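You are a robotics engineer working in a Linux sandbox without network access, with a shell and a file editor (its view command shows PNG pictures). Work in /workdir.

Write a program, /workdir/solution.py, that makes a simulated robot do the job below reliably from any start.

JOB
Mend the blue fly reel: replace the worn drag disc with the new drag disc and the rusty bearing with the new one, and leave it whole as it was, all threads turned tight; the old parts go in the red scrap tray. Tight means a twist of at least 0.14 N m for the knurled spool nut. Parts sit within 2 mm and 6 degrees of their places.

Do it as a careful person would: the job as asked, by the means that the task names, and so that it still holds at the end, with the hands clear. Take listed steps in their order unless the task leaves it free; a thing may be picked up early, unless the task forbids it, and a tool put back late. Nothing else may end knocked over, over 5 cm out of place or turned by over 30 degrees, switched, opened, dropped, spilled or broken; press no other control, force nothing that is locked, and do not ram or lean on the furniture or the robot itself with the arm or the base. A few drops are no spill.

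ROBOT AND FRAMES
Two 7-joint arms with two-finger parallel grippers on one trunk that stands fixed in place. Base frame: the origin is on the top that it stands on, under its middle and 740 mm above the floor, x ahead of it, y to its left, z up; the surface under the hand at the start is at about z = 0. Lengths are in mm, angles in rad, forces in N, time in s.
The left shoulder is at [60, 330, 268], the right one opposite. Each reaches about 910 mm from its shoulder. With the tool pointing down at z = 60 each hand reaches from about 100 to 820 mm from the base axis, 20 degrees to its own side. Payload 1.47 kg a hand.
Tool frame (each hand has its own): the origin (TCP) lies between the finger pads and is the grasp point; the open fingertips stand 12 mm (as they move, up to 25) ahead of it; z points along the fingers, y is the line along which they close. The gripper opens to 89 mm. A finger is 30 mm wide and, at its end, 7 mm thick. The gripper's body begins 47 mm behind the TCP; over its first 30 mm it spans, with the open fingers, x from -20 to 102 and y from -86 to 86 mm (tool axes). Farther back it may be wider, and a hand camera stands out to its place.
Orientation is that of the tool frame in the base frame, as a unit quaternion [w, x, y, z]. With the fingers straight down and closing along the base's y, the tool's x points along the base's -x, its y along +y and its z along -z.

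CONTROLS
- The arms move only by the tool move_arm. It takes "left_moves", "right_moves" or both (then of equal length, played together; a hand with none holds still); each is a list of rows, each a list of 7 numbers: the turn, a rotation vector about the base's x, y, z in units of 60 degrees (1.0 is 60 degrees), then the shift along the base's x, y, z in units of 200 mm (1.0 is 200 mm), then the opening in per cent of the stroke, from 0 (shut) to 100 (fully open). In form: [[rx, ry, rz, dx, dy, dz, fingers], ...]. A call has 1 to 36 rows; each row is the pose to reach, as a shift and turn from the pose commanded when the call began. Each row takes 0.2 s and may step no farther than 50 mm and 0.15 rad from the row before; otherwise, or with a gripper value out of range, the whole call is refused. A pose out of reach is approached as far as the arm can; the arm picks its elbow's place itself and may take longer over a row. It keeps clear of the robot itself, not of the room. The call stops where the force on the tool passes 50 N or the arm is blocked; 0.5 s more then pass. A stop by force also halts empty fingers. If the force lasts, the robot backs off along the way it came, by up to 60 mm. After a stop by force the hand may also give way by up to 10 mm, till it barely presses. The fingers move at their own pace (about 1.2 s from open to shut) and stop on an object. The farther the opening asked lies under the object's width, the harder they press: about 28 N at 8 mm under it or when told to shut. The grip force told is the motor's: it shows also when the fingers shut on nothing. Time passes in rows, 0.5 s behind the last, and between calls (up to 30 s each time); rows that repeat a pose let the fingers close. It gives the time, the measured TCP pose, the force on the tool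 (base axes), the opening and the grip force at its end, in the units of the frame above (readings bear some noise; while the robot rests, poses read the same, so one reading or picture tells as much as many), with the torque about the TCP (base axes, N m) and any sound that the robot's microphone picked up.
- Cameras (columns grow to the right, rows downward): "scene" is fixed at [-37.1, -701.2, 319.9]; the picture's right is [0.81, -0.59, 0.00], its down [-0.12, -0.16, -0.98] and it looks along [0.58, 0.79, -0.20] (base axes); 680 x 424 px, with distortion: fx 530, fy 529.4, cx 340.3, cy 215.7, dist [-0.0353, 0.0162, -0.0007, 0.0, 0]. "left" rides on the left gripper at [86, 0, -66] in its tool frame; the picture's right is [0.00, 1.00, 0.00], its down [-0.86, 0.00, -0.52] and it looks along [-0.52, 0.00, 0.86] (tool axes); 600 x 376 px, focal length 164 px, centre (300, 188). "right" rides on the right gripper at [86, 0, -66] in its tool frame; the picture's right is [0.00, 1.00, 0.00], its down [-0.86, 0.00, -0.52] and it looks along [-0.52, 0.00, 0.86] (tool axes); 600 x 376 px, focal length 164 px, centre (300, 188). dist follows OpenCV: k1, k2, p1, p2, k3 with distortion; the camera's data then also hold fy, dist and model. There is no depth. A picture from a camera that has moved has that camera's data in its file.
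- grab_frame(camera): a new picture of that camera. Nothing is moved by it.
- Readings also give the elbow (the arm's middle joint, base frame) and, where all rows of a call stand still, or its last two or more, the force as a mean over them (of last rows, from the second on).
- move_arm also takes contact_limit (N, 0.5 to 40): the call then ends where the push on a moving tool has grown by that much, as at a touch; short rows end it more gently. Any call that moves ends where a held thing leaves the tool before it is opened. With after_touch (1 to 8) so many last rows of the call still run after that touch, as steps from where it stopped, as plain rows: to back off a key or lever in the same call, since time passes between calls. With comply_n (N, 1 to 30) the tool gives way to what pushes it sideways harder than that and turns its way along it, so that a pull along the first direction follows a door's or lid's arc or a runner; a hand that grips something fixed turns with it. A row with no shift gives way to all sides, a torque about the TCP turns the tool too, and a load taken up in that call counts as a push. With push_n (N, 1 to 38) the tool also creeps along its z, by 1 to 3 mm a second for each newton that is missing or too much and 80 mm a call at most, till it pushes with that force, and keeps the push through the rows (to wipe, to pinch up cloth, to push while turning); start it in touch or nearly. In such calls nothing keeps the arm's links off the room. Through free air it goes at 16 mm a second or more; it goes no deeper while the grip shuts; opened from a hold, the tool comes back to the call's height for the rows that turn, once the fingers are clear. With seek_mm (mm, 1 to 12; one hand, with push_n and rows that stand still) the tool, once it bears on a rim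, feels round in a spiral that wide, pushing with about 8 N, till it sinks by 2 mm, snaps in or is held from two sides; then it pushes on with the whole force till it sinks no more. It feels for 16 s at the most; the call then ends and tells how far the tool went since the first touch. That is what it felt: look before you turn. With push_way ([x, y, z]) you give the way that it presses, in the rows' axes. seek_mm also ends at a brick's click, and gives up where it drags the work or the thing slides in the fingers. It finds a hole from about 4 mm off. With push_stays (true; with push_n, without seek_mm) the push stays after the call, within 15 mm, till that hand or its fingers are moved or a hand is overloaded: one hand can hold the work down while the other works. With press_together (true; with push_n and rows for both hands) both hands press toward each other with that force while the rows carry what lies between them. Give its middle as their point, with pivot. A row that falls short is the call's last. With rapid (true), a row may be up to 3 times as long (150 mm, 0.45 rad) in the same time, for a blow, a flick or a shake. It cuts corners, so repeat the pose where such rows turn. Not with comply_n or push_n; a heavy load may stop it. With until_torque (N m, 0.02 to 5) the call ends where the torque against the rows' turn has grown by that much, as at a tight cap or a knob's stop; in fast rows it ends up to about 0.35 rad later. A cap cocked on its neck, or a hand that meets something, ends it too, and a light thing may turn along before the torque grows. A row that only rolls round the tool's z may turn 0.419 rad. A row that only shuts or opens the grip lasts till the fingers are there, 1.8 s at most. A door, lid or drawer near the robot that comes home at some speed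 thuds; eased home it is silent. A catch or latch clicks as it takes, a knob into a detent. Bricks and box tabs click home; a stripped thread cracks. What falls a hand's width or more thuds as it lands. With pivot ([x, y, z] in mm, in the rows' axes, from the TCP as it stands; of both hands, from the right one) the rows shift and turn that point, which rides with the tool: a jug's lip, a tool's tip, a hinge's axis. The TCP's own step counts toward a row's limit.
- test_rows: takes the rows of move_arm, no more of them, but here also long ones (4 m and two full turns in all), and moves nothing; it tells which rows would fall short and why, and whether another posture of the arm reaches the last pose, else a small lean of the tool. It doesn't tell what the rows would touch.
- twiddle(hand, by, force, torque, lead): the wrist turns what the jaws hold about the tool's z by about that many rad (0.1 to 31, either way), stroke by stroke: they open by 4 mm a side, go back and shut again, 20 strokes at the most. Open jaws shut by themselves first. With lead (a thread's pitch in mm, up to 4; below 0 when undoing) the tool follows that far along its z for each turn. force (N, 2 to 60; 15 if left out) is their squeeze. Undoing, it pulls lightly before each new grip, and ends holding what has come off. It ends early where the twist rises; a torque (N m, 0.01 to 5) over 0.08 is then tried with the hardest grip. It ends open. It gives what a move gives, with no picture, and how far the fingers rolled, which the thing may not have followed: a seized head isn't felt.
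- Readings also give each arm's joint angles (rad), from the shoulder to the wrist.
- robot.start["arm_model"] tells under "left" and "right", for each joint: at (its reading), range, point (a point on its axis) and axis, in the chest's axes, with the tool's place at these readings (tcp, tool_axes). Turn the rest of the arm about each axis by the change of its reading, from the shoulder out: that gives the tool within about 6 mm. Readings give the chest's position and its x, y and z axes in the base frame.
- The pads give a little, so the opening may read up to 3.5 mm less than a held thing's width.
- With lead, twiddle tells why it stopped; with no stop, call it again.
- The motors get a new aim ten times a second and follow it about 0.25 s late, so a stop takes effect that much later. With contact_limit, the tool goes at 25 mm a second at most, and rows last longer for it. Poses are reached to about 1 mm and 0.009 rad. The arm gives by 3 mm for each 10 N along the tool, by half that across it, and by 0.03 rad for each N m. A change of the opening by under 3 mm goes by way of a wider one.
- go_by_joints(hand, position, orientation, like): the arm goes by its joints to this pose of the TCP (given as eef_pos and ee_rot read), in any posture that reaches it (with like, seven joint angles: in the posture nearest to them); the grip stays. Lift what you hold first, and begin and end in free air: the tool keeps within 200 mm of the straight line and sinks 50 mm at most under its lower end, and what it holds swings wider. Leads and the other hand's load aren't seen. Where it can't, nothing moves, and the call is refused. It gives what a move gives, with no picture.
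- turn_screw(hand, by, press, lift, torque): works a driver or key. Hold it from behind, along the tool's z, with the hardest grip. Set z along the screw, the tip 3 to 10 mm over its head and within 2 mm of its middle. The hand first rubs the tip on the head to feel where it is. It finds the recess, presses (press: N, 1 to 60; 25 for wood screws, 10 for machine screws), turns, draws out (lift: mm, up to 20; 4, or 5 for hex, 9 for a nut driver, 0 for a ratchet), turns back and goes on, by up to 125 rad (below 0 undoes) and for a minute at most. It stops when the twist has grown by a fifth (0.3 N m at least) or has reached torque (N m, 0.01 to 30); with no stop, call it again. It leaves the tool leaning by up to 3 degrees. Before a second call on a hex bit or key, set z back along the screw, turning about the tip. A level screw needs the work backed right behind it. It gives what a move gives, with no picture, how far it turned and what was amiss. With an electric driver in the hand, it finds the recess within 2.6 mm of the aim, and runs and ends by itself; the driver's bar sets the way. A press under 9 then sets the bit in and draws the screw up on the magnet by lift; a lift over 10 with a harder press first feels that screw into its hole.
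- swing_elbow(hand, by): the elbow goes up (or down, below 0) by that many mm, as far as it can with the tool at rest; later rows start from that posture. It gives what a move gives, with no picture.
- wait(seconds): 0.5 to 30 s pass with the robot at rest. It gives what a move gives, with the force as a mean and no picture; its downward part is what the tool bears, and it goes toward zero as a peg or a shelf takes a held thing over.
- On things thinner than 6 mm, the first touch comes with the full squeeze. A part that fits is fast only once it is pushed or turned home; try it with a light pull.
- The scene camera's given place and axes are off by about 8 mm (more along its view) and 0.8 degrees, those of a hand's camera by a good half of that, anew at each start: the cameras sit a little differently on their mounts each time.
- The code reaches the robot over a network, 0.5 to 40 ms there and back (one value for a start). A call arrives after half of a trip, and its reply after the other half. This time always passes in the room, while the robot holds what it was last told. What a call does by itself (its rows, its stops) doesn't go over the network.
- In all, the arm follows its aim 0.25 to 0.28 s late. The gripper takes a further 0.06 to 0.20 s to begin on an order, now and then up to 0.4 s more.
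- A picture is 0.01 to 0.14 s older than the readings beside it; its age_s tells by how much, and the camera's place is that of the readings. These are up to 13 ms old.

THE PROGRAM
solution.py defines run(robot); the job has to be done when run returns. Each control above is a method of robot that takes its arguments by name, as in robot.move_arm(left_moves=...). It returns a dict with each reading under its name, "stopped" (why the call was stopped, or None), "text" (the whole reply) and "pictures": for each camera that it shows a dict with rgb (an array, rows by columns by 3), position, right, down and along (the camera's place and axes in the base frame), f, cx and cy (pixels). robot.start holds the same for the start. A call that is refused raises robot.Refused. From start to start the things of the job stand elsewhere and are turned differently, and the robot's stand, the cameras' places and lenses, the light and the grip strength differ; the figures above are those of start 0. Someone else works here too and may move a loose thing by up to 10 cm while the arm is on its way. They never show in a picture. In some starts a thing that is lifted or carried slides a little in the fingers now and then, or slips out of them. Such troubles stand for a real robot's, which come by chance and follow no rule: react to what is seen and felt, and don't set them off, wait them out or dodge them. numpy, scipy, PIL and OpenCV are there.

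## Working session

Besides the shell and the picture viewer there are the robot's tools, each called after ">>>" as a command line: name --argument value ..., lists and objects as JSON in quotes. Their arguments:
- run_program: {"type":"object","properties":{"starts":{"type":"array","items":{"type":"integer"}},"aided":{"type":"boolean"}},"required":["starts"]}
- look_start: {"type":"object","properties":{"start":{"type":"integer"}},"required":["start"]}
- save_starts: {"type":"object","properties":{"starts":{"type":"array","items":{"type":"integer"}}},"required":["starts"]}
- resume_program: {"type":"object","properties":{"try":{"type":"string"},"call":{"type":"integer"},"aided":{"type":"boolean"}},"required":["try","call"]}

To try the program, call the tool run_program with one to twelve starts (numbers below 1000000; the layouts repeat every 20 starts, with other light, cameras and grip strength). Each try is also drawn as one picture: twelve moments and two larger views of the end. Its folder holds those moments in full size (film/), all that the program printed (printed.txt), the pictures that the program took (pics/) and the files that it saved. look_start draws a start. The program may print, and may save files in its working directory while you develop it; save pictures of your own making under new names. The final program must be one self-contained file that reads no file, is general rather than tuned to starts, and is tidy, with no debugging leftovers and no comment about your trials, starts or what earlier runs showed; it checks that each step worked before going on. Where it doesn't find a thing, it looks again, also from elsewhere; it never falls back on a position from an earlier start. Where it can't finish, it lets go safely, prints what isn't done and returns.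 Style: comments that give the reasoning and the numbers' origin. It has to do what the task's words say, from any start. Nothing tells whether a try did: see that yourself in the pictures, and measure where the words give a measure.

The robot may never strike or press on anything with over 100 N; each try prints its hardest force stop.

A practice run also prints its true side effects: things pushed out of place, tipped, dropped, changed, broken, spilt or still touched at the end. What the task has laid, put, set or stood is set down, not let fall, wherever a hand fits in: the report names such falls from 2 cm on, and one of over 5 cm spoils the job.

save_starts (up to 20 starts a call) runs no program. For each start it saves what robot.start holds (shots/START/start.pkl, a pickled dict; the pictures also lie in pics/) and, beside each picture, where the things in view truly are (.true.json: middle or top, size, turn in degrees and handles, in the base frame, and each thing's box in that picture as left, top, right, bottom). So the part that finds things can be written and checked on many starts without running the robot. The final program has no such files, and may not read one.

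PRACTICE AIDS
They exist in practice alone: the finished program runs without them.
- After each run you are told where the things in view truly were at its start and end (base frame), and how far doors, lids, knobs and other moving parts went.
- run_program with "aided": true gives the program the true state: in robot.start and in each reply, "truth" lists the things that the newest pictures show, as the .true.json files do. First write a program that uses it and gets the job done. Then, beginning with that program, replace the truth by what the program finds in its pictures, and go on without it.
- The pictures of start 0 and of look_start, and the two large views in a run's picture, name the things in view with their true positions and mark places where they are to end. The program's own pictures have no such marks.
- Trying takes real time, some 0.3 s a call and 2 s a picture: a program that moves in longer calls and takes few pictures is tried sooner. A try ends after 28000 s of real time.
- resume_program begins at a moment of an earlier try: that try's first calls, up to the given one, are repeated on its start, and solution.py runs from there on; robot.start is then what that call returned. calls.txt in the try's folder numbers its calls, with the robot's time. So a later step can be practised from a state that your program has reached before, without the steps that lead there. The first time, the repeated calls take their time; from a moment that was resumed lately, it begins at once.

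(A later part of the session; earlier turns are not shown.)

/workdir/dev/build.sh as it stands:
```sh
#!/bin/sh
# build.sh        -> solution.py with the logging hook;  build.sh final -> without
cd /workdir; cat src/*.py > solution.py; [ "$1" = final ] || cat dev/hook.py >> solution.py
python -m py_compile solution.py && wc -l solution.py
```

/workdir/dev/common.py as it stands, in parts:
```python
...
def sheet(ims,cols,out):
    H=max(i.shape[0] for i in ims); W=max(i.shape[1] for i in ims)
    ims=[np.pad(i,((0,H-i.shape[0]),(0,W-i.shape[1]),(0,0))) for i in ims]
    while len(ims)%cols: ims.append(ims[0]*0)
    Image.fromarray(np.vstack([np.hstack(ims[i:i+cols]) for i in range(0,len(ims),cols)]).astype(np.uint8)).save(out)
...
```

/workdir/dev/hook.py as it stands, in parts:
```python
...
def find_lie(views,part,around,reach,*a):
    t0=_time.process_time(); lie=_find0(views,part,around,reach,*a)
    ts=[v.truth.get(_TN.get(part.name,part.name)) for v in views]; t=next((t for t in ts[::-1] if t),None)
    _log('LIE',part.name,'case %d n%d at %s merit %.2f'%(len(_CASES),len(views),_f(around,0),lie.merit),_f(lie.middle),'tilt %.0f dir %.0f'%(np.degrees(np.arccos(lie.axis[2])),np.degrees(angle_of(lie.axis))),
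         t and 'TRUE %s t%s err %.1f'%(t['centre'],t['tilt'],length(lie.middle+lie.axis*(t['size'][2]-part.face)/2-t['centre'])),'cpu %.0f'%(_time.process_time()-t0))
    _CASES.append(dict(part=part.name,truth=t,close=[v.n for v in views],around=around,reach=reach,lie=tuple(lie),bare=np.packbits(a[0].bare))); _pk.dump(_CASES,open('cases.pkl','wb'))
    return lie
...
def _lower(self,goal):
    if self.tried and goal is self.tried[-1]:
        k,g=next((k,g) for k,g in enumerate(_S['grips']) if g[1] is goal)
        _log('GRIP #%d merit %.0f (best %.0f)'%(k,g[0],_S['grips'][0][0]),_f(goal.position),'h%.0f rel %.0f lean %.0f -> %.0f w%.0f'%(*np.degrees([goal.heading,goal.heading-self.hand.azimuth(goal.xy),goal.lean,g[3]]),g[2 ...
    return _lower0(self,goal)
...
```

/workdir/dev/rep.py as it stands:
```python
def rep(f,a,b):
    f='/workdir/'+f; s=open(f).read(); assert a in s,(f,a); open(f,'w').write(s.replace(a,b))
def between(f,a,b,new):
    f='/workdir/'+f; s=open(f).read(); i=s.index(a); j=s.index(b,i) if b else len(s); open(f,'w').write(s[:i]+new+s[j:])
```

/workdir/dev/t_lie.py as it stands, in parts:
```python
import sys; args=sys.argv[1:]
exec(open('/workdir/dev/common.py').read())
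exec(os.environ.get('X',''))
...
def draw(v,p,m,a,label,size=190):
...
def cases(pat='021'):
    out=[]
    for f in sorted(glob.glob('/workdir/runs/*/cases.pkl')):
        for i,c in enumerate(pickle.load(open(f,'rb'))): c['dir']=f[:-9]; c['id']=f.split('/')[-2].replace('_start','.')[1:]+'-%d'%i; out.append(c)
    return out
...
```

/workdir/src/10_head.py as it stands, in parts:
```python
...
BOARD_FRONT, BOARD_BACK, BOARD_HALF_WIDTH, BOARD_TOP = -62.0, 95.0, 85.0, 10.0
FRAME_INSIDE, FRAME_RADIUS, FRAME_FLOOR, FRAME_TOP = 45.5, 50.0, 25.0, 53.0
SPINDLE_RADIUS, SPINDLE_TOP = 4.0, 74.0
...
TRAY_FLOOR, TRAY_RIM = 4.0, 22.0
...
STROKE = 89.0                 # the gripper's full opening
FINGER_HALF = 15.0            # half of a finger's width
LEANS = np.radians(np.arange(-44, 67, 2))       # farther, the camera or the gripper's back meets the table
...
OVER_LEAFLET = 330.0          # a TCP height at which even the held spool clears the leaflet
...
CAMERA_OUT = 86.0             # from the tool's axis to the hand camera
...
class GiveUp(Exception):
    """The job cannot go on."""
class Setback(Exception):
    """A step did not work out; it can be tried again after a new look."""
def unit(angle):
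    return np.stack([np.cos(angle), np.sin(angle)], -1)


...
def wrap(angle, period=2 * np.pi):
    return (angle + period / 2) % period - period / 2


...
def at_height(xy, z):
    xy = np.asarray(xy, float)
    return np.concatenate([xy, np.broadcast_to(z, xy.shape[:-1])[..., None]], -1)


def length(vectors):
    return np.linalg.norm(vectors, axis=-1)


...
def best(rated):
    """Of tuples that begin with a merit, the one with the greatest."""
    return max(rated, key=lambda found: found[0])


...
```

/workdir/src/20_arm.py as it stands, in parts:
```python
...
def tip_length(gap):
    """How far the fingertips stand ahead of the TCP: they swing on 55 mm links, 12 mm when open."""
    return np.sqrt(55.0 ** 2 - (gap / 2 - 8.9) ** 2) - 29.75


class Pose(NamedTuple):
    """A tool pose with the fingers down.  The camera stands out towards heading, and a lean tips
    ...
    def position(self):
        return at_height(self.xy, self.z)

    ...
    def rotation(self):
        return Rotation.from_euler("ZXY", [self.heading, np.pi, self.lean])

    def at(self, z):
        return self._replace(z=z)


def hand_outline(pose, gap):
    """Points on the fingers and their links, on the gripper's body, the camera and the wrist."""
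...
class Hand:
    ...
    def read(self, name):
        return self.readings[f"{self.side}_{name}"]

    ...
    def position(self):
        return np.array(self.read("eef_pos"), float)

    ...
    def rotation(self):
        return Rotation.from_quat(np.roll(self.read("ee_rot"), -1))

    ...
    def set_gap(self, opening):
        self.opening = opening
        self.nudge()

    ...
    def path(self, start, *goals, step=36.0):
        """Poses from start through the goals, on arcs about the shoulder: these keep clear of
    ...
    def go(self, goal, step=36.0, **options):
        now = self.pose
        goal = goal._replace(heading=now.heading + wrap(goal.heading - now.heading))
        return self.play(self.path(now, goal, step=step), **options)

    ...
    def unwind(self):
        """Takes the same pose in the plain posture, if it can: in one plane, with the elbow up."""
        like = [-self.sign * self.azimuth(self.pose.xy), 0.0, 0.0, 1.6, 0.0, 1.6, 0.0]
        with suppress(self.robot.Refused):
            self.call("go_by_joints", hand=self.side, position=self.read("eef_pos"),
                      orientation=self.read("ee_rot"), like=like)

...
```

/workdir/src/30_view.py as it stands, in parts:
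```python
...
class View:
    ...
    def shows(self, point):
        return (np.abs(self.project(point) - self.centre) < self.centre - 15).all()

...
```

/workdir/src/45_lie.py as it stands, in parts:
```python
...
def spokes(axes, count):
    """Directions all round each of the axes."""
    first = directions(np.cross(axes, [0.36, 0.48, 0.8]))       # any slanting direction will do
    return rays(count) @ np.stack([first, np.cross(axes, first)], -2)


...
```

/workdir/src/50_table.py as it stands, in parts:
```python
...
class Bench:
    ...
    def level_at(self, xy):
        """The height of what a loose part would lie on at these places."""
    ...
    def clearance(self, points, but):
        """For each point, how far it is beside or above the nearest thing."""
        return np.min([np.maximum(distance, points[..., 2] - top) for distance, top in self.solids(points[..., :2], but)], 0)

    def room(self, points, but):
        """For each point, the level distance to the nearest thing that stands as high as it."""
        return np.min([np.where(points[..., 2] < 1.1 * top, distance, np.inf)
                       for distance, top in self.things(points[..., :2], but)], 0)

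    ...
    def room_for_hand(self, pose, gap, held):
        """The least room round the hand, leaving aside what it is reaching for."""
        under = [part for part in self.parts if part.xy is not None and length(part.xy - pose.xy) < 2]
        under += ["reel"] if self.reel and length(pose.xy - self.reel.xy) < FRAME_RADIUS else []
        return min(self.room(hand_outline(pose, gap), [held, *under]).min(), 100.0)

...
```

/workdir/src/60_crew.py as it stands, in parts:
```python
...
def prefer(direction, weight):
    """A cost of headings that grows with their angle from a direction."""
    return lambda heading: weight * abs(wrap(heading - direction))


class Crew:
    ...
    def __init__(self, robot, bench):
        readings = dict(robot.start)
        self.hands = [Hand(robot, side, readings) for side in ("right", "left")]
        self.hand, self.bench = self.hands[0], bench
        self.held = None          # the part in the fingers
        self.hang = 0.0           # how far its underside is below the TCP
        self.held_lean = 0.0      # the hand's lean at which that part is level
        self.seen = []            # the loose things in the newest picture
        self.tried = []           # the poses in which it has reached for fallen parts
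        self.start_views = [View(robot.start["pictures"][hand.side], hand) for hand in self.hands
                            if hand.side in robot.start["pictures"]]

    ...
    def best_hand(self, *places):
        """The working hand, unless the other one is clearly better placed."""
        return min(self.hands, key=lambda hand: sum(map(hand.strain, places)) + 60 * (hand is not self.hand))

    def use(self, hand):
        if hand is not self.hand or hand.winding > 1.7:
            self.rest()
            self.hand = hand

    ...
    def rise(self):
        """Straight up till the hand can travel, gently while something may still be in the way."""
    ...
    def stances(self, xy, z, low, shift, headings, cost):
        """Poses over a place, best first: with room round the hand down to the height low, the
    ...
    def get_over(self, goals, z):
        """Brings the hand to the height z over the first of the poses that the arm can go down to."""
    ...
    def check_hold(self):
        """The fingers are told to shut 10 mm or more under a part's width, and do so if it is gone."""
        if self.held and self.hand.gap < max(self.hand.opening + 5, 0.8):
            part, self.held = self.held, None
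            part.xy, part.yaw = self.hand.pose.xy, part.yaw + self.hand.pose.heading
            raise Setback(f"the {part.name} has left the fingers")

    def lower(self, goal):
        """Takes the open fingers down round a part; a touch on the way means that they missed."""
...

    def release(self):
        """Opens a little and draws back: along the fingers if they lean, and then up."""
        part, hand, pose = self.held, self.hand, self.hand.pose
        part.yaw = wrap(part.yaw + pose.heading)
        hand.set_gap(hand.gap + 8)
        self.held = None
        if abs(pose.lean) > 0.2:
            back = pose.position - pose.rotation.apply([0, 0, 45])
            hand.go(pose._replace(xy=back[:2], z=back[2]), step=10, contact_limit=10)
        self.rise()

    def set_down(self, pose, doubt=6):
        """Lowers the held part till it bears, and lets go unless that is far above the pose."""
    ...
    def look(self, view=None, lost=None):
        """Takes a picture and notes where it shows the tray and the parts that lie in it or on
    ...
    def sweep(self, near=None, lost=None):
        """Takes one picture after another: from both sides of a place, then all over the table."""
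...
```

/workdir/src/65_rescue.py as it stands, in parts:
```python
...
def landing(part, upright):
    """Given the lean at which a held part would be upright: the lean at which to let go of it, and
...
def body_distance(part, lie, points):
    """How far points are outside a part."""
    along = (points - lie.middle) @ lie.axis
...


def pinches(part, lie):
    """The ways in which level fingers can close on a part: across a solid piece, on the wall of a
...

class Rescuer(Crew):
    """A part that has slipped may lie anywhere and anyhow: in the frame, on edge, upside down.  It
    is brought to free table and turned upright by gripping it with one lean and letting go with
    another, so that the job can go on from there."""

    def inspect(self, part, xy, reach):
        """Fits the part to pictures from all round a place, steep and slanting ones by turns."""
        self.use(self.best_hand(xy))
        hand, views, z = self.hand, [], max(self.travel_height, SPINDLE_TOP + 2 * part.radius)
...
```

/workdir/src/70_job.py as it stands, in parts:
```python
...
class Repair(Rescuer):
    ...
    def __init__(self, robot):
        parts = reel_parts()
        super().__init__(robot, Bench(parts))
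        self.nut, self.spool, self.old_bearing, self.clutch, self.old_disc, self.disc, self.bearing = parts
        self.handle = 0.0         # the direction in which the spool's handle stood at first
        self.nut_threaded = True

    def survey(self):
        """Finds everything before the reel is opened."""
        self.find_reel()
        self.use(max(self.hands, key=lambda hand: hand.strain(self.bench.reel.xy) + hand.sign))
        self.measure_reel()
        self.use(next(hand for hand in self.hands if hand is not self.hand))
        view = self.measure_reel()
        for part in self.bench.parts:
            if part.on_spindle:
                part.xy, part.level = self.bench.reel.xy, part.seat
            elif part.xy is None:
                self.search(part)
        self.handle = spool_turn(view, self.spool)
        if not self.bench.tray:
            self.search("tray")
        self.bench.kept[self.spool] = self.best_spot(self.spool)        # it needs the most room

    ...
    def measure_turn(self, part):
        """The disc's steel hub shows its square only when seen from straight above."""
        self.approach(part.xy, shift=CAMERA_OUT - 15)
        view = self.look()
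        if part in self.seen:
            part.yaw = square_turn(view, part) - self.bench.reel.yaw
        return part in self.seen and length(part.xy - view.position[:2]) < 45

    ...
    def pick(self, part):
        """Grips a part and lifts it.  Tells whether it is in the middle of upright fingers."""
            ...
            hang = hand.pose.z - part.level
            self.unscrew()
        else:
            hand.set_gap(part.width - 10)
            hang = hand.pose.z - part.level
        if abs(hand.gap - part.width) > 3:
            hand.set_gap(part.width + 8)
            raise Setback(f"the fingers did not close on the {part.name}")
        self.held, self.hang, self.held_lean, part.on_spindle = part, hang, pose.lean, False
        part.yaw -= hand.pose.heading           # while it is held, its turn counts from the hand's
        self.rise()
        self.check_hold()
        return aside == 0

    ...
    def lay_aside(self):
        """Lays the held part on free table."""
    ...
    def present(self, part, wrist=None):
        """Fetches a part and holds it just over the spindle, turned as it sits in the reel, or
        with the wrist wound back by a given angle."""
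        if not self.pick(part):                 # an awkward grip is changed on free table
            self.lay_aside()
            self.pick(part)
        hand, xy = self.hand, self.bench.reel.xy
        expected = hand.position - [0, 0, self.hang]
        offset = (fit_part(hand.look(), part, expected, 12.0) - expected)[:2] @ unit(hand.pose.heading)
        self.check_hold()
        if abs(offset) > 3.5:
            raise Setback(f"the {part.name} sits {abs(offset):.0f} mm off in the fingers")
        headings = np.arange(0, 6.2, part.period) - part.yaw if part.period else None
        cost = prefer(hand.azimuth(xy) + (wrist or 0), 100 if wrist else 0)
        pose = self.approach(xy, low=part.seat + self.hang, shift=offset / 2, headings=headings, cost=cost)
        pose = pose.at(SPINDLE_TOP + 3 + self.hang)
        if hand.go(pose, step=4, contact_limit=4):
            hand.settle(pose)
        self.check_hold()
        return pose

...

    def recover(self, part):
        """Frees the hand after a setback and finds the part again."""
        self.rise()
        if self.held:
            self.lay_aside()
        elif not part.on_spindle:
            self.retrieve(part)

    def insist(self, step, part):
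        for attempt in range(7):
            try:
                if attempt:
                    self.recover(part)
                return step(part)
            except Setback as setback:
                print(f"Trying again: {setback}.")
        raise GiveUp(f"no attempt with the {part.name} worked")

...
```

```bash
cd /workdir; python - <<'E'
import sys; sys.path.insert(0,'/workdir/dev')
from rep import *
between('src/65_rescue.py','class Rescuer',None,'''class Grip(NamedTuple):
    merit: float
    pose: Pose
    width: float
    end_lean: float           # the lean at which to let go


class Rescuer(Crew):
    """A part that has slipped may lie anywhere and anyhow: in the frame, on edge, upside down.  It
    is brought to free table and turned upright by gripping it with one lean and letting go with
    another, so that the job can go on from there."""

    def inspect(self, part, xy, reach):
        """Fits the part to pictures from all round a place, steep and slanting ones by turns.  In
        few pictures nearly anything can pass for it, so these count for less."""
        self.use(self.best_hand(xy))
        hand, views, z = self.hand, [], max(self.travel_height, SPINDLE_TOP + 2 * part.radius)
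        hand.go(hand.pose.at(max(z, hand.pose.z)), step=20, contact_limit=20)
        hand.set_gap(STROKE)
        for turn, outs in zip(np.linspace(-2.6, 2.6, 6), ((70, 0), (140, 20)) * 3):
            direction = hand.azimuth(xy) + turn
            poses = [pose for out in outs for pose in
                     self.stances(xy + out * unit(direction), z, z, CAMERA_OUT, None, prefer(direction, 200))[:4]]
            if self.get_over([pose for pose in poses if self.bench.room_for_hand(pose, STROKE, part) > 15], z):
                views.append(hand.look())
        views = [view for view in views if view.shows(at_height(xy, BOARD_TOP))] or [hand.look()]
        lie = find_lie(views, part, xy, reach, self.bench, self.empty)
        return lie._replace(merit=lie.merit - 0.6 / len(views) + 0.1)

    def locate(self, part):
        """Looks closely where the part was lost, then wherever a view from high up suggests.  The
        part itself gets a merit of 0.3 or more, other shapes about 0.2."""
        found, visited = [], []

        def places():
            yield part.xy, 100
            guesses = []
            for view in self.sweep(part.xy, part):
                if part in self.seen:
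                    yield part.xy, 40
                guesses.append(find_lie([view], part, view.position[:2], 0.9 * view.position[2], self.bench, visited))
            yield from ((guess.middle[:2], 40) for guess in sorted(guesses, key=lambda lie: -lie.merit)[:5])

        for xy, reach in places():
            if all(length(xy - place) > 25 for place in visited):
                visited.append(xy)
                found.append(self.inspect(part, xy, reach))
                if found[-1].merit > 0.15 and length(found[-1].middle[:2] - xy) > 45:
                    found[-1] = self.inspect(part, found[-1].middle[:2], 30)
                if found[-1].merit > 0.28:
                    break
        if best(found).merit < 0.15:
            raise GiveUp(f"the {part.name} is nowhere to be seen")
        return best(found)

    def awkwardness(self, pose):
        """The wrist's turn is limited, and it flips over where the tool leans out past the forearm."""
        wrist = pose.heading - self.hand.azimuth(pose.xy)
        return 5 * abs(pose.lean) + 70 * max(0.0, pose.lean * np.cos(wrist) - 0.25) + 10 * max(0.0, abs(wrist) - 2.3)

    def leeway(self, part, lie, points):
        """The least room between points of the hand and either the part or any other thing."""
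        return np.minimum(self.bench.clearance(points, part), body_distance(part, lie, points)).min(-1)

    def grips(self, part, lie):
        """Ways to take the part as it lies, best first: well on the pads, with room round the
        hand, turning it as far upright as may be, and unlike those tried there before."""
        azimuth, grips = self.hand.azimuth(lie.middle[:2]), []
        on_pads = np.array([(x, 0, -depth) for x in range(-18, 19, 3) for depth in (-4, 0, 3, 6, 10)])
        for (heading, width, line), lean in product(pinches(part, lie), (*LEANS[2::5], LEANS[-1])):
            pose = Pose(np.zeros(2), 0.0, azimuth + wrap(heading - azimuth), lean)
            axes, tip = pose.rotation.as_matrix(), tip_length(width)
            end_lean, left = landing(part, lean + np.arctan2(lie.axis[:2] @ unit(heading), lie.axis[2]))
            askew = abs(axes[:, 1] @ lie.axis)
            if askew > 0.5:               # held by its faces, it can only be stood on its edge
                end_lean, left, askew = 0.0, 2.0, 0.3 * abs(lie.axis[2])
            tcps = line.mean(0) - (on_pads + [0, 0, tip]) @ axes.T
            touched = (line - tcps[:, None]) @ axes
            hold = np.clip((np.minimum(FINGER_HALF - np.abs(touched[..., 0]), tip - touched[..., 2]) + 3) / 8, 0, 1).mean(1)
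            clear = self.leeway(part, lie, tcps[:, None] + hand_outline(pose, width + 6))
            merits = (40 * hold + 150 * np.minimum(hold, 0.5) + 6 * np.minimum(clear, 3) + 80 * np.minimum(clear, 0.7)
                      - 0.3 * np.abs(on_pads[:, 0] + 10 * np.sin(end_lean)))       # near the corner that ends lowest
            pose = pose._replace(xy=tcps[merits.argmax(), :2], z=tcps[merits.argmax(), 2])
            tried = sum(length(other.position - pose.position) < 15 and abs(other.heading - pose.heading) < 0.4
                        for other in self.tried)
            grips.append(Grip(merits.max() - 25 * left - 40 * askew - self.awkwardness(pose) - 25 * tried,
                              pose, width, end_lean))
        return sorted(grips, key=lambda grip: -grip.merit)

    def seize(self, part, lie):
        """Closes the fingers on the part by the best grip that the arm gets to, and gives that."""
        hand, grips = self.hand, [grip for grip in self.grips(part, lie)[:40] if grip.merit > -100]
        pose = self.get_over([grip.pose for grip in grips], max(self.travel_height + 5, lie.middle[2] + part.radius + 45))
        if pose is None:
            hand.barred.append(part.xy)
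            raise Setback(f"the {hand.side} hand cannot get at the {part.name}")
        self.tried.append(pose)
        grip = next(grip for grip in grips if grip.pose is pose)
        opening = max(grip.width + np.array([6, 10, 14]), key=lambda gap: self.leeway(part, lie, hand_outline(pose, gap)))
        hand.set_gap(opening)
        self.lower(pose)
        hand.set_gap(grip.width - 13)
        if not -6 < hand.gap - grip.width < 3:
            hand.set_gap(opening)
            self.empty += [part.xy] if lie.merit < 0.25 else []
            raise Setback(f"the fingers did not close on the {part.name}")
        return grip

    def salvage(self, part, lie):
        """Takes the part as it lies and sets it down on free table, as near upright as it gets."""
        self.use(self.best_hand(part.xy))
        hand = self.hand
        _, pose, width, end_lean = self.seize(part, lie)
        rims = [lie.middle + tube.outer * spokes(lie.axis, 24) + (z - part.face / 2) * lie.axis
                for tube in part.tubes for z in (tube.bottom, tube.top)]
        load = pose.rotation.inv().apply(np.vstack([*rims, hand_outline(pose, width)]) - pose.position)

        def hang(lean):
            return -pose._replace(lean=lean).rotation.apply(load)[:, 2].min()

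        def merit(goal):
            return (min(self.bench.room_for_hand(goal, width, part), 30) - 0.1 * length(goal.xy - spots[0])
                    - self.awkwardness(goal) - abs(goal.heading - pose.heading))

        self.held, self.held_lean = part, 0.0
        self.hang = max(hang(share * lean) for share in (0, 0.3, 0.6, 1) for lean in (pose.lean, end_lean))
        part.yaw -= pose.heading
        self.rise()
        self.check_hold()
        spots = self.bench.spots(part, hand.strain)
        goals = [Pose(xy, hang(end_lean), hand.azimuth(xy) + turn, end_lean)
                 for xy in spots for turn in np.arange(-2.5, 2.6, 0.5)]
        goal = self.get_over(sorted(goals, key=merit, reverse=True), self.travel_height)
        if goal is None:
            raise Setback(f"there is no room to turn the {part.name} over")
        self.set_down(goal, doubt=12)

    def buried(self, part, lie):
        """Whether a small part lies between the frame and the stack, with no good way to grip it."""
        beside_stack = (part.radius < 15 and length(part.xy - self.bench.reel.xy) < FRAME_INSIDE
                        and lie.middle[2] < FRAME_FLOOR + 15 and any(other.on_spindle for other in self.bench.parts))
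        return beside_stack and self.grips(part, lie)[0].merit < 100 + 40 * len(self.tried)

    def retrieve(self, part):
        """Goes on till the part lies flat on the table or in the tray, with room for the fingers,
        and tells so; or tells that it is buried."""
        for _ in range(6):
            lie = self.locate(part)
            part.xy, part.level = lie.middle[:2], lie.middle[2] - part.face / 2
            floor = min(float(self.bench.level_at(part.xy)), TRAY_FLOOR)
            upright = (abs(lie.axis[2]) if part.either_way else lie.axis[2]) > 0.9
            if (upright and part.level < floor + 3.5
                    and self.bench.room(at_height(part.xy, floor), [part]) > part.width / 2 + 10):
                part.level, self.tried, self.empty = floor, [], []
                return True
            if self.buried(part, lie):
                return False
            self.salvage(part, lie)
        raise Setback(f"the {part.name} does not stay upright")


''')
rep('src/60_crew.py','''        self.tried = []           # the poses in which it has reached for fallen parts
''','''        self.tried = []           # the poses in which it has reached for a fallen part
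        self.empty = []           # the places where that part only seemed to be
''')
between('src/70_job.py','    def recover','    def insist','''    def recover(self, part):
        """Frees the hand after a setback and finds the part again.  To get at one that is buried
        in the frame, the spindle is stripped from the top."""
        hand = self.hand
        self.rise()
        if hand.winding > 1.7 and hand.go(hand.pose.at(OVER_LEAFLET + 50), step=20, contact_limit=10):
            hand.unwind()
        if self.held:
            self.lay_aside()
        elif not part.on_spindle:
            while not self.retrieve(part):
                self.tried = []
                topmost = max((other for other in self.bench.parts if other.on_spindle), key=lambda other: other.seat)
                self.insist(self.put_aside, topmost)

''')
rep('src/70_job.py','''        if not self.pick(part):                 # an awkward''','''        for lower in self.stack[:self.stack.index(part)]:
            if not lower.on_spindle:            # it had to come off again
                self.insist(self.fit, lower)
        if not self.pick(part):                 # an awkward''')
rep('src/70_job.py','''        self.handle = 0.0 ''','''        self.stack = [self.disc, self.clutch, self.bearing, self.spool, self.nut]
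        self.handle = 0.0 ''')
rep('src/70_job.py','''                if part.on_spindle:
                    return pose
                view = self.look()
''','''                view = self.look()
                if part.on_spindle:
                    return pose
''')
rep('dev/hook.py',"k,g=next((k,g) for k,g in enumerate(_S['grips']) if g[1] is goal)","k,g=next((k,g) for k,g in enumerate(_S['grips']) if g[1] is goal)")
E
dev/build.sh; cat dev/t_lie.py
```

```text
1814 solution.py
import sys; args=sys.argv[1:]
exec(open('/workdir/dev/common.py').read())
exec(os.environ.get('X',''))
def heights_for(self,part,xy):
    near=self.reel.box_distance(xy,(68,50),(18,0))<part.radius
    return part.face/2-1+0*near, part.radius+np.where(near,60,15)
if not hasattr(Bench,'heights_for'): Bench.heights_for=heights_for
def bench_of(P):
    b=Bench(reel_parts()); b.reel=Place(*P['reel']); b.tray=Place(*P['tray']); b.from_tall=b.from_edge=b.from_tall+100
    for p,(n,o,xy,l) in zip(b.parts,P['parts']):
        p.on_spindle,p.xy,p.level=o,xy,l
        if not o and l>10: p.xy=None
    return b
def draw(v,p,m,a,label,size=190):
    cc=v.project(m); half=max(14,1.6*p.radius/v.pixel_size(m)); sc=size/(2*half); M=np.array([[sc,0,size/2-sc*cc[0]],[0,sc,size/2-sc*cc[1]]])
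    im=cv2.warpAffine(v.rgb,M,(size,size),flags=cv2.INTER_CUBIC); im=np.clip(255*(np.maximum(im,0)/max(np.percentile(im,99.5),1))**0.7,0,255).astype(np.uint8)
    for r,z in p.edges:
        for q in v.project(m+r*spokes(a,20)+(z-p.face/2)*a):
            q=M@[*q,1]
            if abs(q).max()<1e4: cv2.circle(im,tuple(int(round(x)) for x in q),1,(0,255,0) if z else (255,0,255),-1)
    cv2.putText(im,label,(3,14),0,0.42,(255,255,0),1); return im

def cases(pat='021'):
    out=[]
    for f in sorted(glob.glob('/workdir/runs/*/cases.pkl')):
        for i,c in enumerate(pickle.load(open(f,'rb'))): c['dir']=f[:-9]; c['id']=f.split('/')[-2].replace('_start','.')[1:]+'-%d'%i; out.append(c)
    return out
def views(c,key):
    Ps=[load(c['dir']+'v%03d.pkl'%k) for k in c[key]]; b=bench_of(Ps[0])
    return [View(P,fakehand(P['mount'])) for P in Ps],b,[p for p in b.parts if p.name==c['part']][0]
def errs(c,p,m,a):
    t=c['truth']; tilt=np.degrees(np.arccos(a[2])); dt=abs(tilt-t['tilt'])
    if p.either_way: dt=min(dt,abs(180-tilt-t['tilt']))
    return length(m+a*(t['size'][2]-p.face)/2-t['centre']),dt
def one(c):
    V,b,p=views(c,'close'); t0=time.time()
    s,m,a=find_lie(V,p,np.array(c['truth']['centre'][:2])+[10,-10],REACH,b)
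    e,dt=errs(c,p,m,a)
    return c['id'],p.name,c['truth']['tilt'],s,e,dt,time.time()-t0,[draw(v,p,m,a,f"{c['id']} t{c['truth']['tilt']} {s:.2f} e{e:.0f}/{dt:.0f}",160) for v in V][:3]
if __name__=='__main__':
    import multiprocessing as mp
    cv2.setNumThreads(1); REACH=float(args[0]); C=[c for c in cases() if len(c['close'])==3 and (len(args)<2 or c['id'] in args or c['part'].replace(' ','') in args)]
    R=mp.Pool(os.cpu_count()).map(one,C,1); ims=[]
    for n in sorted({r[1] for r in R}):
        g=[r for r in R if r[1]==n and r[4]<3 and r[5]<10]; bad=[r for r in R if r[1]==n and not(r[4]<3 and r[5]<10)]
        print(n,len(g),'ok',g and 'share %.2f..%.2f e %.1f dt %.1f'%(min(r[3] for r in g),np.median([r[3] for r in g]),np.mean([r[4] for r in g]),np.mean([r[5] for r in g])),'| bad',len(bad),*['%s(t%d s%.2f e%.0f/%.0f)'%(r[0],*r[2:6]) for r in sorted(bad,key=lambda r:-r[4]-r[5])[:6]])
        for r in bad+(g if len(C)<9 else []): ims+=r[7]
    print('time %.1f'%np.mean([r[6] for r in R]))
    if ims: sheet(ims[:54],9,'/workdir/pics/lie.png')
```

```bash
cd /workdir; python - <<'E'
import sys; sys.path.insert(0,'/workdir/dev')
from rep import *
rep('src/60_crew.py','''        hand = self.hand
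        hand.go(goal.at(hand.pose.z))
''','''        hand = self.hand
        self.tried.append(goal)
        hand.go(goal.at(hand.pose.z))
''')
rep('src/60_crew.py','''    def release(self):''','''    def lift(self, part, hang, lean):
        self.held, self.hang, self.held_lean, part.on_spindle = part, hang, lean, False
        part.yaw -= self.hand.pose.heading      # while it is held, its turn counts from the hand's
        self.rise()
        self.check_hold()
        self.tried, self.empty = [], []

    def release(self):''')
rep('src/60_crew.py','# the poses in which it has reached for a fallen part','# the poses in which it has reached for a part in vain')
between('src/70_job.py','        self.held, self.hang, self.held_lean, part.on_spindle = part, hang, pose.lean, False','        return aside == 0','''        self.lift(part, hang, pose.lean)
''')
between('src/65_rescue.py','        self.held, self.held_lean = part, 0.0','        spots = self.bench.spots','''        self.lift(part, max(hang(share * lean) for share in (0, 0.3, 0.6, 1) for lean in (pose.lean, end_lean)), 0.0)
''')
rep('src/65_rescue.py','        self.tried.append(pose)\n','')
rep('src/65_rescue.py','''            if (upright and part.level < floor + 3.5
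''','''            if (upright and part.level < floor + 3.5 and len(self.tried) < 2
''')
rep('src/65_rescue.py','part.level, self.tried, self.empty = floor, [], []','part.level = floor')
rep('dev/hook.py',"if self.tried and goal is self.tried[-1]:","if any(g[1] is goal for g in _S.get('grips',[])):")
rep('dev/t_lie.py',"[10,-10],REACH,b)","[10,-10],REACH,b,[])")
rep('dev/t_lie.py',"if len(c['close'])==3 and","if len(c['close'])>3 and c['truth'] and length(c['around']-c['truth']['centre'][:2])<100 and")
E
dev/build.sh; OMP_NUM_THREADS=1 timeout 570 python dev/t_lie.py 60
```

```text
1814 solution.py
```

```bash
cd /workdir; pkill -f t_lie; python - <<'E'
import pickle,glob,collections
c=collections.Counter(x['part'] for f in glob.glob('/workdir/runs/*/cases.pkl') for x in pickle.load(open(f,'rb')) if len(x['close'])>3); print(c)
E
time OMP_NUM_THREADS=1 timeout 550 python dev/t_lie.py 60 22.85-0 22.85-1 22.85-5 22.72-6 22.88-0 22.88-1
```

```text
Counter({'clutch plate': 36, 'spool': 28, 'spool nut': 24, 'rusty bearing': 16, 'new bearing': 11, 'new drag disc': 8, 'worn drag disc': 7})
clutch plate 5 ok share 0.56..0.58 e 0.8 dt 1.4 | bad 0
time 9.5
real	0m31.069s
user	0m43.607s
sys	0m0.687s
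```

```bash
cd /workdir; (OMP_NUM_THREADS=1 nohup python dev/t_lie.py 60 > /tmp/t_lie.out 2>&1 &); sleep 5; dev/build.sh
```

```text
1814 solution.py
```

>>> run_program --starts '[102,103,106,107,109,118,100,101,104,105,108,110]' --aided true

```text
start 102: the program ran to its end; ended at 986 s after 346 calls; force stops 0; side effects: none; picture: runs/023_start102/film.png
truly, at the start (base frame, mm): new drag disc middle [197.0, -309.0, 5.0], turned -26.0 degrees; new bearing middle [12.0, -176.0, 4.0], turned -146.0 degrees; reel spool middle [198.0, -100.0, 52.0], turned -90.0 degrees; knurled spool nut middle [198.0, -100.0, 72.0], turned -90.0 degrees; red scrap tray top [298.0, 200.0, 4.0], turned -93.0 degrees; reel leaflet middle [479.0, -121.0, 133.0], turned -93.0 degrees; reel oil bottle middle [528.0, -620.0, 48.0], turned -90.0 degrees; reel cleaner bottle middle [548.0, -710.0, 70.0], turned -90.0 degrees; scrap tray middle [298.0, 200.0, 11.0], turned -93.0 degrees
truly, at the end (base frame, mm): reel spool middle [198.0, -100.0, 52.0], turned -91.0 degrees; knurled spool nut middle [198.0, -100.0, 72.0], turned 117.0 degrees; worn drag disc middle [297.0, 183.0, 9.0], turned 162.0 degrees; rusty bearing middle [298.0, 233.0, 8.0], turned 0.0 degrees; red scrap tray top [298.0, 200.0, 4.0], turned -93.0 degrees
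Trying again: the new bearing sits 10 mm off in the fingers.
The reel is mended and the old parts are in the tray.

start 103: the program ran to its end; ended at 1264 s after 475 calls; force stops 0; side effects: none; picture: runs/023_start103/film.png
truly, at the start (base frame, mm): new drag disc middle [19.0, -103.0, 5.0], turned -53.0 degrees; new bearing middle [57.0, -206.0, 4.0], turned -110.0 degrees; reel spool middle [148.0, 0.0, 52.0], turned -90.0 degrees; knurled spool nut middle [148.0, 0.0, 72.0], turned -90.0 degrees; red scrap tray top [248.0, 300.0, 4.0], turned -93.0 degrees; reel leaflet middle [416.0, -17.0, 133.0], turned -101.0 degrees; scrap tray middle [248.0, 300.0, 11.0], turned -93.0 degrees
truly, at the end (base frame, mm): reel spool middle [148.0, 0.0, 52.0], turned -89.0 degrees; knurled spool nut middle [148.0, 0.0, 72.0], turned -76.0 degrees; worn drag disc middle [248.0, 318.0, 9.0], turned -30.0 degrees; rusty bearing middle [257.0, 267.0, 8.0], turned -135.0 degrees; red scrap tray top [248.0, 300.0, 4.0], turned -93.0 degrees
Trying again: the left hand cannot get to [248. 333.].
Trying again: the fingers met something on their way down.
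Trying again: the new bearing sits 10 mm off in the fingers.
The reel is mended and the old parts are in the tray.

start 106: the program ran to its end; ended at 2080 s after 1083 calls; force stops 0; side effects: none; picture: runs/023_start106/film.png
truly, at the start (base frame, mm): new drag disc middle [154.0, -232.0, 5.0], turned -149.0 degrees; new bearing middle [258.0, -230.0, 4.0], turned -36.0 degrees; reel spool middle [148.0, -50.0, 52.0], turned -90.0 degrees; knurled spool nut middle [148.0, -50.0, 72.0], turned -90.0 degrees; red scrap tray top [248.0, 250.0, 4.0], turned -93.0 degrees; reel leaflet middle [401.0, -140.0, 133.0], turned -92.0 degrees; scrap tray middle [248.0, 250.0, 11.0], turned -93.0 degrees
truly, at the end (base frame, mm): new drag disc middle [148.0, -50.0, 30.0], turned 180.0 degrees; clutch plate middle [148.0, -50.0, 40.0], turned -90.0 degrees; new bearing middle [148.0, -50.0, 49.0], turned 106.0 degrees; reel spool middle [107.0, 168.0, 17.0], turned 107.0 degrees; knurled spool nut middle [360.0, 191.0, 6.0], turned -60.0 degrees; worn drag disc middle [249.0, 267.0, 9.0], turned 75.0 degrees; rusty bearing middle [246.0, 214.0, 8.0], turned -74.0 degrees; red scrap tray top [248.0, 250.0, 4.0], turned -93.0 degrees; reel leaflet middle [401.0, -140.0, 133.0], turned -92.0 degrees
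Trying again: the spool has left the fingers.
Trying again: the left hand cannot get to [248. 284.].
Trying again: the spool does not stay in view.
Trying again: the spool does not stay in view.
Trying again: the spool does not stay in view.
Trying again: the spool does not stay in view.
Trying again: the spool does not stay in view.
Trying again: the spool does not stay in view.
Trying again: the spool does not stay in view.
Stopped: no attempt with the spool worked. Not done: fit the spool, tighten the spool nut, turn back the spool.

start 107: the program ran to its end; ended at 941 s after 368 calls; force stops 0; side effects: none; picture: runs/023_start107/film.png
truly, at the start (base frame, mm): new drag disc middle [692.0, -156.0, 5.0], turned -63.0 degrees; new bearing middle [682.0, 201.0, 4.0], turned 44.0 degrees; reel spool middle [500.0, 48.0, 52.0], turned 0.0 degrees; knurled spool nut middle [500.0, 48.0, 72.0], turned 0.0 degrees; red scrap tray top [200.0, 148.0, 4.0], turned -3.0 degrees; reel leaflet middle [529.0, 353.0, 133.0], turned -2.0 degrees; scrap tray middle [200.0, 148.0, 11.0], turned -3.0 degrees
truly, at the end (base frame, mm): reel spool middle [500.0, 48.0, 52.0], turned -1.0 degrees; knurled spool nut middle [500.0, 48.0, 72.0], turned 137.0 degrees; worn drag disc middle [217.0, 149.0, 9.0], turned 0.0 degrees; rusty bearing middle [167.0, 151.0, 8.0], turned 90.0 degrees; red scrap tray top [200.0, 148.0, 4.0], turned -3.0 degrees; reel leaflet middle [529.0, 353.0, 133.0], turned -2.0 degrees
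Trying again: the spool has left the fingers.
The reel is mended and the old parts are in the tray.

start 109: the program ran to its end; ended at 1005 s after 433 calls; force stops 0; side effects: none; picture: runs/023_start109/film.png
truly, at the start (base frame, mm): new drag disc middle [536.0, -93.0, 5.0], turned -89.0 degrees; new bearing middle [735.0, -30.0, 4.0], turned -24.0 degrees; reel spool middle [500.0, 48.0, 52.0], turned 0.0 degrees; knurled spool nut middle [500.0, 48.0, 72.0], turned 0.0 degrees; red scrap tray top [200.0, 148.0, 4.0], turned -3.0 degrees; reel leaflet middle [425.0, 336.0, 133.0], turned 2.0 degrees; scrap tray middle [200.0, 148.0, 11.0], turned -3.0 degrees
truly, at the end (base frame, mm): new drag disc middle [500.0, 48.0, 30.0], turned -90.0 degrees; new bearing middle [500.0, 48.0, 49.0], turned -23.0 degrees; reel spool middle [500.0, 48.0, 52.0], turned 0.0 degrees; knurled spool nut middle [500.0, 48.0, 72.0], turned -143.0 degrees; worn drag disc middle [218.0, 147.0, 9.0], turned -130.0 degrees; rusty bearing middle [166.0, 150.0, 8.0], turned -47.0 degrees; red scrap tray top [200.0, 148.0, 4.0], turned -3.0 degrees; reel leaflet middle [425.0, 336.0, 133.0], turned 2.0 degrees
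Trying again: the rusty bearing has left the fingers.
Trying again: the rusty bearing has left the fingers.
The reel is mended and the old parts are in the tray.

start 118: the program ran to its end; ended at 1018 s after 464 calls; force stops 0; side effects: none; picture: runs/023_start118/film.png
truly, at the start (base frame, mm): new drag disc middle [30.0, -135.0, 5.0], turned 3.0 degrees; new bearing middle [215.0, -99.0, 4.0], turned -77.0 degrees; reel spool middle [198.0, 50.0, 52.0], turned -90.0 degrees; knurled spool nut middle [198.0, 50.0, 72.0], turned -90.0 degrees; red scrap tray top [298.0, 350.0, 4.0], turned -93.0 degrees; reel leaflet middle [446.0, -48.0, 133.0], turned -101.0 degrees; scrap tray middle [298.0, 350.0, 11.0], turned -93.0 degrees
truly, at the end (base frame, mm): reel spool middle [198.0, 50.0, 52.0], turned -89.0 degrees; knurled spool nut middle [198.0, 50.0, 72.0], turned 29.0 degrees; worn drag disc middle [304.0, 367.0, 9.0], turned 0.0 degrees; rusty bearing middle [296.0, 317.0, 8.0], turned -77.0 degrees; red scrap tray top [298.0, 350.0, 4.0], turned -93.0 degrees
Trying again: the right hand cannot get to [  29. -135.].
The reel is mended and the old parts are in the tray.

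start 100: the program ran to its end; ended at 1042 s after 444 calls; force stops 0; side effects: none; picture: runs/023_start100/film.png
truly, at the start (base frame, mm): new drag disc middle [364.0, -241.0, 5.0], turned -158.0 degrees; new bearing middle [354.0, 125.0, 4.0], turned -43.0 degrees; reel spool middle [348.0, 0.0, 52.0], turned -90.0 degrees; knurled spool nut middle [348.0, 0.0, 72.0], turned -90.0 degrees; red scrap tray top [448.0, 300.0, 4.0], turned -93.0 degrees; scrap tray middle [448.0, 300.0, 11.0], turned -93.0 degrees; reel leaflet middle [598.0, -26.0, 133.0], turned -80.0 degrees
truly, at the end (base frame, mm): reel spool middle [348.0, 0.0, 52.0], turned -87.0 degrees; knurled spool nut middle [348.0, 0.0, 72.0], turned 111.0 degrees; worn drag disc middle [448.0, 283.0, 9.0], turned -82.0 degrees; rusty bearing middle [453.0, 334.0, 8.0], turned -74.0 degrees; red scrap tray top [448.0, 300.0, 4.0], turned -93.0 degrees
Trying again: the clutch plate has left the fingers.
Trying again: the spool does not go down to its seat.
Trying again: the spool has left the fingers.
The reel is mended and the old parts are in the tray.

start 101: the program ran to its end; ended at 822 s after 299 calls; force stops 0; side effects: none; picture: runs/023_start101/film.png
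truly, at the start (base frame, mm): new drag disc middle [225.0, -166.0, 5.0], turned -175.0 degrees; new bearing middle [218.0, -255.0, 4.0], turned -37.0 degrees; reel spool middle [248.0, 0.0, 52.0], turned -90.0 degrees; knurled spool nut middle [248.0, 0.0, 72.0], turned -90.0 degrees; red scrap tray top [348.0, 300.0, 4.0], turned -93.0 degrees; reel leaflet middle [499.0, -112.0, 133.0], turned -80.0 degrees; scrap tray middle [348.0, 300.0, 11.0], turned -93.0 degrees
truly, at the end (base frame, mm): new drag disc middle [248.0, 0.0, 30.0], turned -179.0 degrees; clutch plate middle [248.0, 0.0, 40.0], turned -90.0 degrees; new bearing middle [248.0, 0.0, 49.0], turned -45.0 degrees; reel spool middle [248.0, 0.0, 52.0], turned -92.0 degrees; knurled spool nut middle [248.0, 0.0, 72.0], turned -2.0 degrees; worn drag disc middle [347.0, 283.0, 9.0], turned -45.0 degrees; rusty bearing middle [350.0, 333.0, 8.0], turned -73.0 degrees; red scrap tray top [348.0, 300.0, 4.0], turned -93.0 degrees
The reel is mended and the old parts are in the tray.

start 104: the program ran to its end; ended at 844 s after 306 calls; force stops 0; side effects: none; picture: runs/023_start104/film.png
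truly, at the start (base frame, mm): new drag disc middle [309.0, -347.0, 5.0], turned 78.0 degrees; new bearing middle [229.0, -182.0, 4.0], turned 145.0 degrees; reel spool middle [298.0, 0.0, 52.0], turned -90.0 degrees; knurled spool nut middle [298.0, 0.0, 72.0], turned -90.0 degrees; red scrap tray top [398.0, 300.0, 4.0], turned -93.0 degrees; reel leaflet middle [551.0, -153.0, 133.0], turned -90.0 degrees; scrap tray middle [398.0, 300.0, 11.0], turned -93.0 degrees; reel oil bottle middle [628.0, -520.0, 48.0], turned -90.0 degrees
truly, at the end (base frame, mm): reel spool middle [298.0, 0.0, 52.0], turned -88.0 degrees; knurled spool nut middle [298.0, 0.0, 72.0], turned 126.0 degrees; worn drag disc middle [400.0, 283.0, 9.0], turned -83.0 degrees; rusty bearing middle [403.0, 333.0, 8.0], turned -75.0 degrees; red scrap tray top [398.0, 300.0, 4.0], turned -93.0 degrees
The reel is mended and the old parts are in the tray.

start 105: the program ran to its end; ended at 791 s after 305 calls; force stops 0; side effects: none; picture: runs/023_start105/film.png
truly, at the start (base frame, mm): new drag disc middle [158.0, -33.0, 5.0], turned -132.0 degrees; new bearing middle [283.0, -166.0, 4.0], turned 69.0 degrees; reel spool middle [298.0, 0.0, 52.0], turned -90.0 degrees; knurled spool nut middle [298.0, 0.0, 72.0], turned -90.0 degrees; red scrap tray top [398.0, 300.0, 4.0], turned -93.0 degrees; reel leaflet middle [524.0, -162.0, 133.0], turned -97.0 degrees; scrap tray middle [398.0, 300.0, 11.0], turned -93.0 degrees
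truly, at the end (base frame, mm): new drag disc middle [298.0, 0.0, 30.0], turned -90.0 degrees; clutch plate middle [298.0, 0.0, 40.0], turned -90.0 degrees; new bearing middle [298.0, 0.0, 49.0], turned 70.0 degrees; reel spool middle [298.0, 0.0, 52.0], turned -90.0 degrees; knurled spool nut middle [298.0, 0.0, 72.0], turned 28.0 degrees; worn drag disc middle [398.0, 281.0, 9.0], turned -90.0 degrees; rusty bearing middle [401.0, 332.0, 8.0], turned -75.0 degrees; red scrap tray top [398.0, 300.0, 4.0], turned -93.0 degrees
The reel is mended and the old parts are in the tray.

start 108: the program ran to its end; ended at 861 s after 314 calls; force stops 0; side effects: none; picture: runs/023_start108/film.png
truly, at the start (base frame, mm): new drag disc middle [322.0, -434.0, 5.0], turned -130.0 degrees; new bearing middle [317.0, -343.0, 4.0], turned 56.0 degrees; reel spool middle [248.0, -100.0, 52.0], turned -90.0 degrees; knurled spool nut middle [248.0, -100.0, 72.0], turned -90.0 degrees; red scrap tray top [348.0, 200.0, 4.0], turned -93.0 degrees; reel leaflet middle [510.0, -114.0, 133.0], turned -90.0 degrees; scrap tray middle [348.0, 200.0, 11.0], turned -93.0 degrees; reel oil bottle middle [578.0, -620.0, 48.0], turned -90.0 degrees; reel cleaner bottle middle [598.0, -710.0, 70.0], turned -90.0 degrees
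truly, at the end (base frame, mm): reel spool middle [248.0, -100.0, 52.0], turned -91.0 degrees; knurled spool nut middle [248.0, -100.0, 72.0], turned -76.0 degrees; worn drag disc middle [346.0, 183.0, 9.0], turned -90.0 degrees; rusty bearing middle [349.0, 233.0, 8.0], turned -1.0 degrees; red scrap tray top [348.0, 200.0, 4.0], turned -93.0 degrees
The reel is mended and the old parts are in the tray.

start 110: the program ran to its end; ended at 808 s after 313 calls; force stops 0; side effects: none; picture: runs/023_start110/film.png
truly, at the start (base frame, mm): new drag disc middle [300.0, -187.0, 5.0], turned 27.0 degrees; new bearing middle [206.0, -178.0, 4.0], turned -122.0 degrees; reel spool middle [198.0, -50.0, 52.0], turned -90.0 degrees; knurled spool nut middle [198.0, -50.0, 72.0], turned -90.0 degrees; red scrap tray top [298.0, 250.0, 4.0], turned -93.0 degrees; reel leaflet middle [498.0, -160.0, 133.0], turned -93.0 degrees; scrap tray middle [298.0, 250.0, 11.0], turned -93.0 degrees
truly, at the end (base frame, mm): new drag disc middle [198.0, -50.0, 30.0], turned 0.0 degrees; clutch plate middle [198.0, -50.0, 40.0], turned -90.0 degrees; new bearing middle [198.0, -50.0, 49.0], turned -121.0 degrees; reel spool middle [198.0, -50.0, 52.0], turned -90.0 degrees; knurled spool nut middle [198.0, -50.0, 72.0], turned 80.0 degrees; worn drag disc middle [297.0, 267.0, 9.0], turned 15.0 degrees; rusty bearing middle [295.0, 216.0, 8.0], turned 1.0 degrees; red scrap tray top [298.0, 250.0, 4.0], turned -93.0 degrees; reel leaflet middle [498.0, -160.0, 133.0], turned -93.0 degrees
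The reel is mended and the old parts are in the tray.
```

```bash
cd /workdir; cat /tmp/t_lie.out | cut -c1-260; dev/rl 023.106 023.100 023.103 023.102 023.107 023.109 023.118 | cut -c1-150
```

```text
clutch plate 36 ok share 0.48..0.77 e 0.8 dt 1.2 | bad 0
new bearing 1 ok share 0.35..0.35 e 0.9 dt 1.3 | bad 7 22.81-4(t0 s0.48 e2/16) 22.80-5(t0 s0.59 e2/16) 22.84-4(t0 s0.66 e2/15) 22.81-5(t0 s0.58 e2/15) 22.84-3(t0 s0.45 e2/14) 22.73-23(t0 s0.73 e1/13)
new drag disc 8 ok share 0.40..0.72 e 1.0 dt 2.5 | bad 0
rusty bearing 16 ok share 0.32..0.39 e 1.3 dt 2.3 | bad 0
spool 19 ok share 0.32..0.77 e 1.3 dt 2.2 | bad 1 22.76-8(t168 s0.57 e3/5)
spool nut 19 ok share 0.13..0.66 e 1.2 dt 1.7 | bad 3 22.84-25(t114 s0.26 e3/39) 22.84-19(t114 s0.19 e3/16) 22.84-28(t114 s0.09 e11/4)
worn drag disc 7 ok share 0.37..0.47 e 1.1 dt 1.0 | bad 0
time 12.2
== 023.106
90 !! lay_aside ('the spool has left the fingers')
120  L 0 n6 m 0.62 [106.4,168.7,28.7] tilt 174 dir -68 TRUE [107,168,17] t168 err 1.8
152  L 1 n6 m 0.67 [106,168.6,14.5] tilt 1 dir -67 TRUE [107,168,17] t168 err 7.5
495 !! pick ('the spool does not stay in view')
526  L 2 n5 m 0.64 [105.8,168.3,14.2] tilt 2 dir -55 TRUE [107,168,17] t168 err 7.2
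592 !! pick ('the spool does not stay in view')
624  L 3 n5 m 0.63 [105.9,168.2,14.7] tilt 2 dir -48 TRUE [107,168,17] t168 err 7.8
690 !! pick ('the spool does not stay in view')
723  L 4 n5 m 0.65 [106.1,168.4,14.6] tilt 2 dir -76 TRUE [107,168,17] t168 err 7.6
789 !! pick ('the spool does not stay in view')
821  L 5 n5 m 0.62 [105.7,168.3,14.1] tilt 1 dir -32 TRUE [107,168,17] t168 err 7.1
887 !! pick ('the spool does not stay in view')
919  L 6 n5 m 0.62 [105.9,168,14.7] tilt 2 dir -4 TRUE [107,168,17] t168 err 7.7
985 !! pick ('the spool does not stay in view')
1015  L 7 n5 m 0.63 [105.9,168.3,15] tilt 3 dir -48 TRUE [107,168,17] t168 err 8.1
1081 !! pick ('the spool does not stay in view')
== 023.100
127 !! lay_aside ('the clutch plate has left the fingers')
154  L 0 n6 m 0.88 [301.6,122.8,1.3] tilt 1 dir -64 TRUE [301,122,6] t0 err 1.1
341  L 1 n6 m 0.83 [202.2,8.8,14.5] tilt 1 dir -42 TRUE [202,9,24] t0 err 0.7
369  L 2 n6 m 0.80 [202.1,8.2,15.5] tilt 2 dir -160 TRUE [202,9,24] t0 err 1.8
== 023.103
213 !! pick ('met something on their way down')
239  L 0 n5 m 0.74 [-1.1,-162.8,6] tilt 5 dir -105 TRUE [-1,-162,5] t0 err 1.5
261  L 1 n4 m 0.76 [-0.7,-161.9,5.1] tilt 4 dir 102 TRUE [-1,-162,5] t0 err 0.5
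== 023.102
== 023.107
303  L 0 n6 m 0.84 [500.8,-92,14.8] tilt 1 dir 23 TRUE [501,-92,24] t0 err 0.8
== 023.109
124  L 0 n6 m 0.79 [347.4,-78.1,2.7] tilt 1 dir 98 TRUE [348,-78,4] t0 err 1.3
152  L 1 n6 m 0.80 [347.4,-78.3,2.8] tilt 2 dir -45 TRUE [348,-78,4] t0 err 1.2
197  L 2 n6 m 0.80 [173,62.8,2.8] tilt 2 dir -52 TRUE [173,63,4] t0 err 1
== 023.118
185 !! pick ('the right hand cannot get to [  29. -135.]')
219  L 0 n4 m 0.96 [29.6,-135.1,7.9] tilt 9 dir -165 TRUE [30,-135,5] t0 err 3.2
223 GRIP #0 m 182 (best 182) [29.6,-135.1,25] h-165 rel -71 lean 0 -> 8 w50 clear 3.2
312  L 1 n6 m 0.76 [241.6,-172.8,7.2] tilt 9 dir -16 TRUE [241,-173,5] t0 err 2.6
```

```bash
cd /workdir; cat > dev/casecrop.py <<'E'
import sys; A=sys.argv[1:]; __name__='x'
exec(open('/workdir/dev/t_lie.py').read())
ims=[]; C={c['id']:c for c in cases()}
for i in A:
    c=C[i.rstrip('+')]; V,b,p=views(c,'close')
    if not i.endswith('+'): p.edges=p.edges[:0]
    ims+=[draw(v,p,c['lie'][1],c['lie'][2],f"{i} t{c['truth'] and c['truth']['tilt']}",230) for v in (V*2)[:6]]
sheet(ims,6,'/workdir/pics/lie.png')
E
python dev/casecrop.py 23.106-1 23.106-1+ 23.106-0+ 23.100-1 23.100-1+
```

```text
(no output)
```

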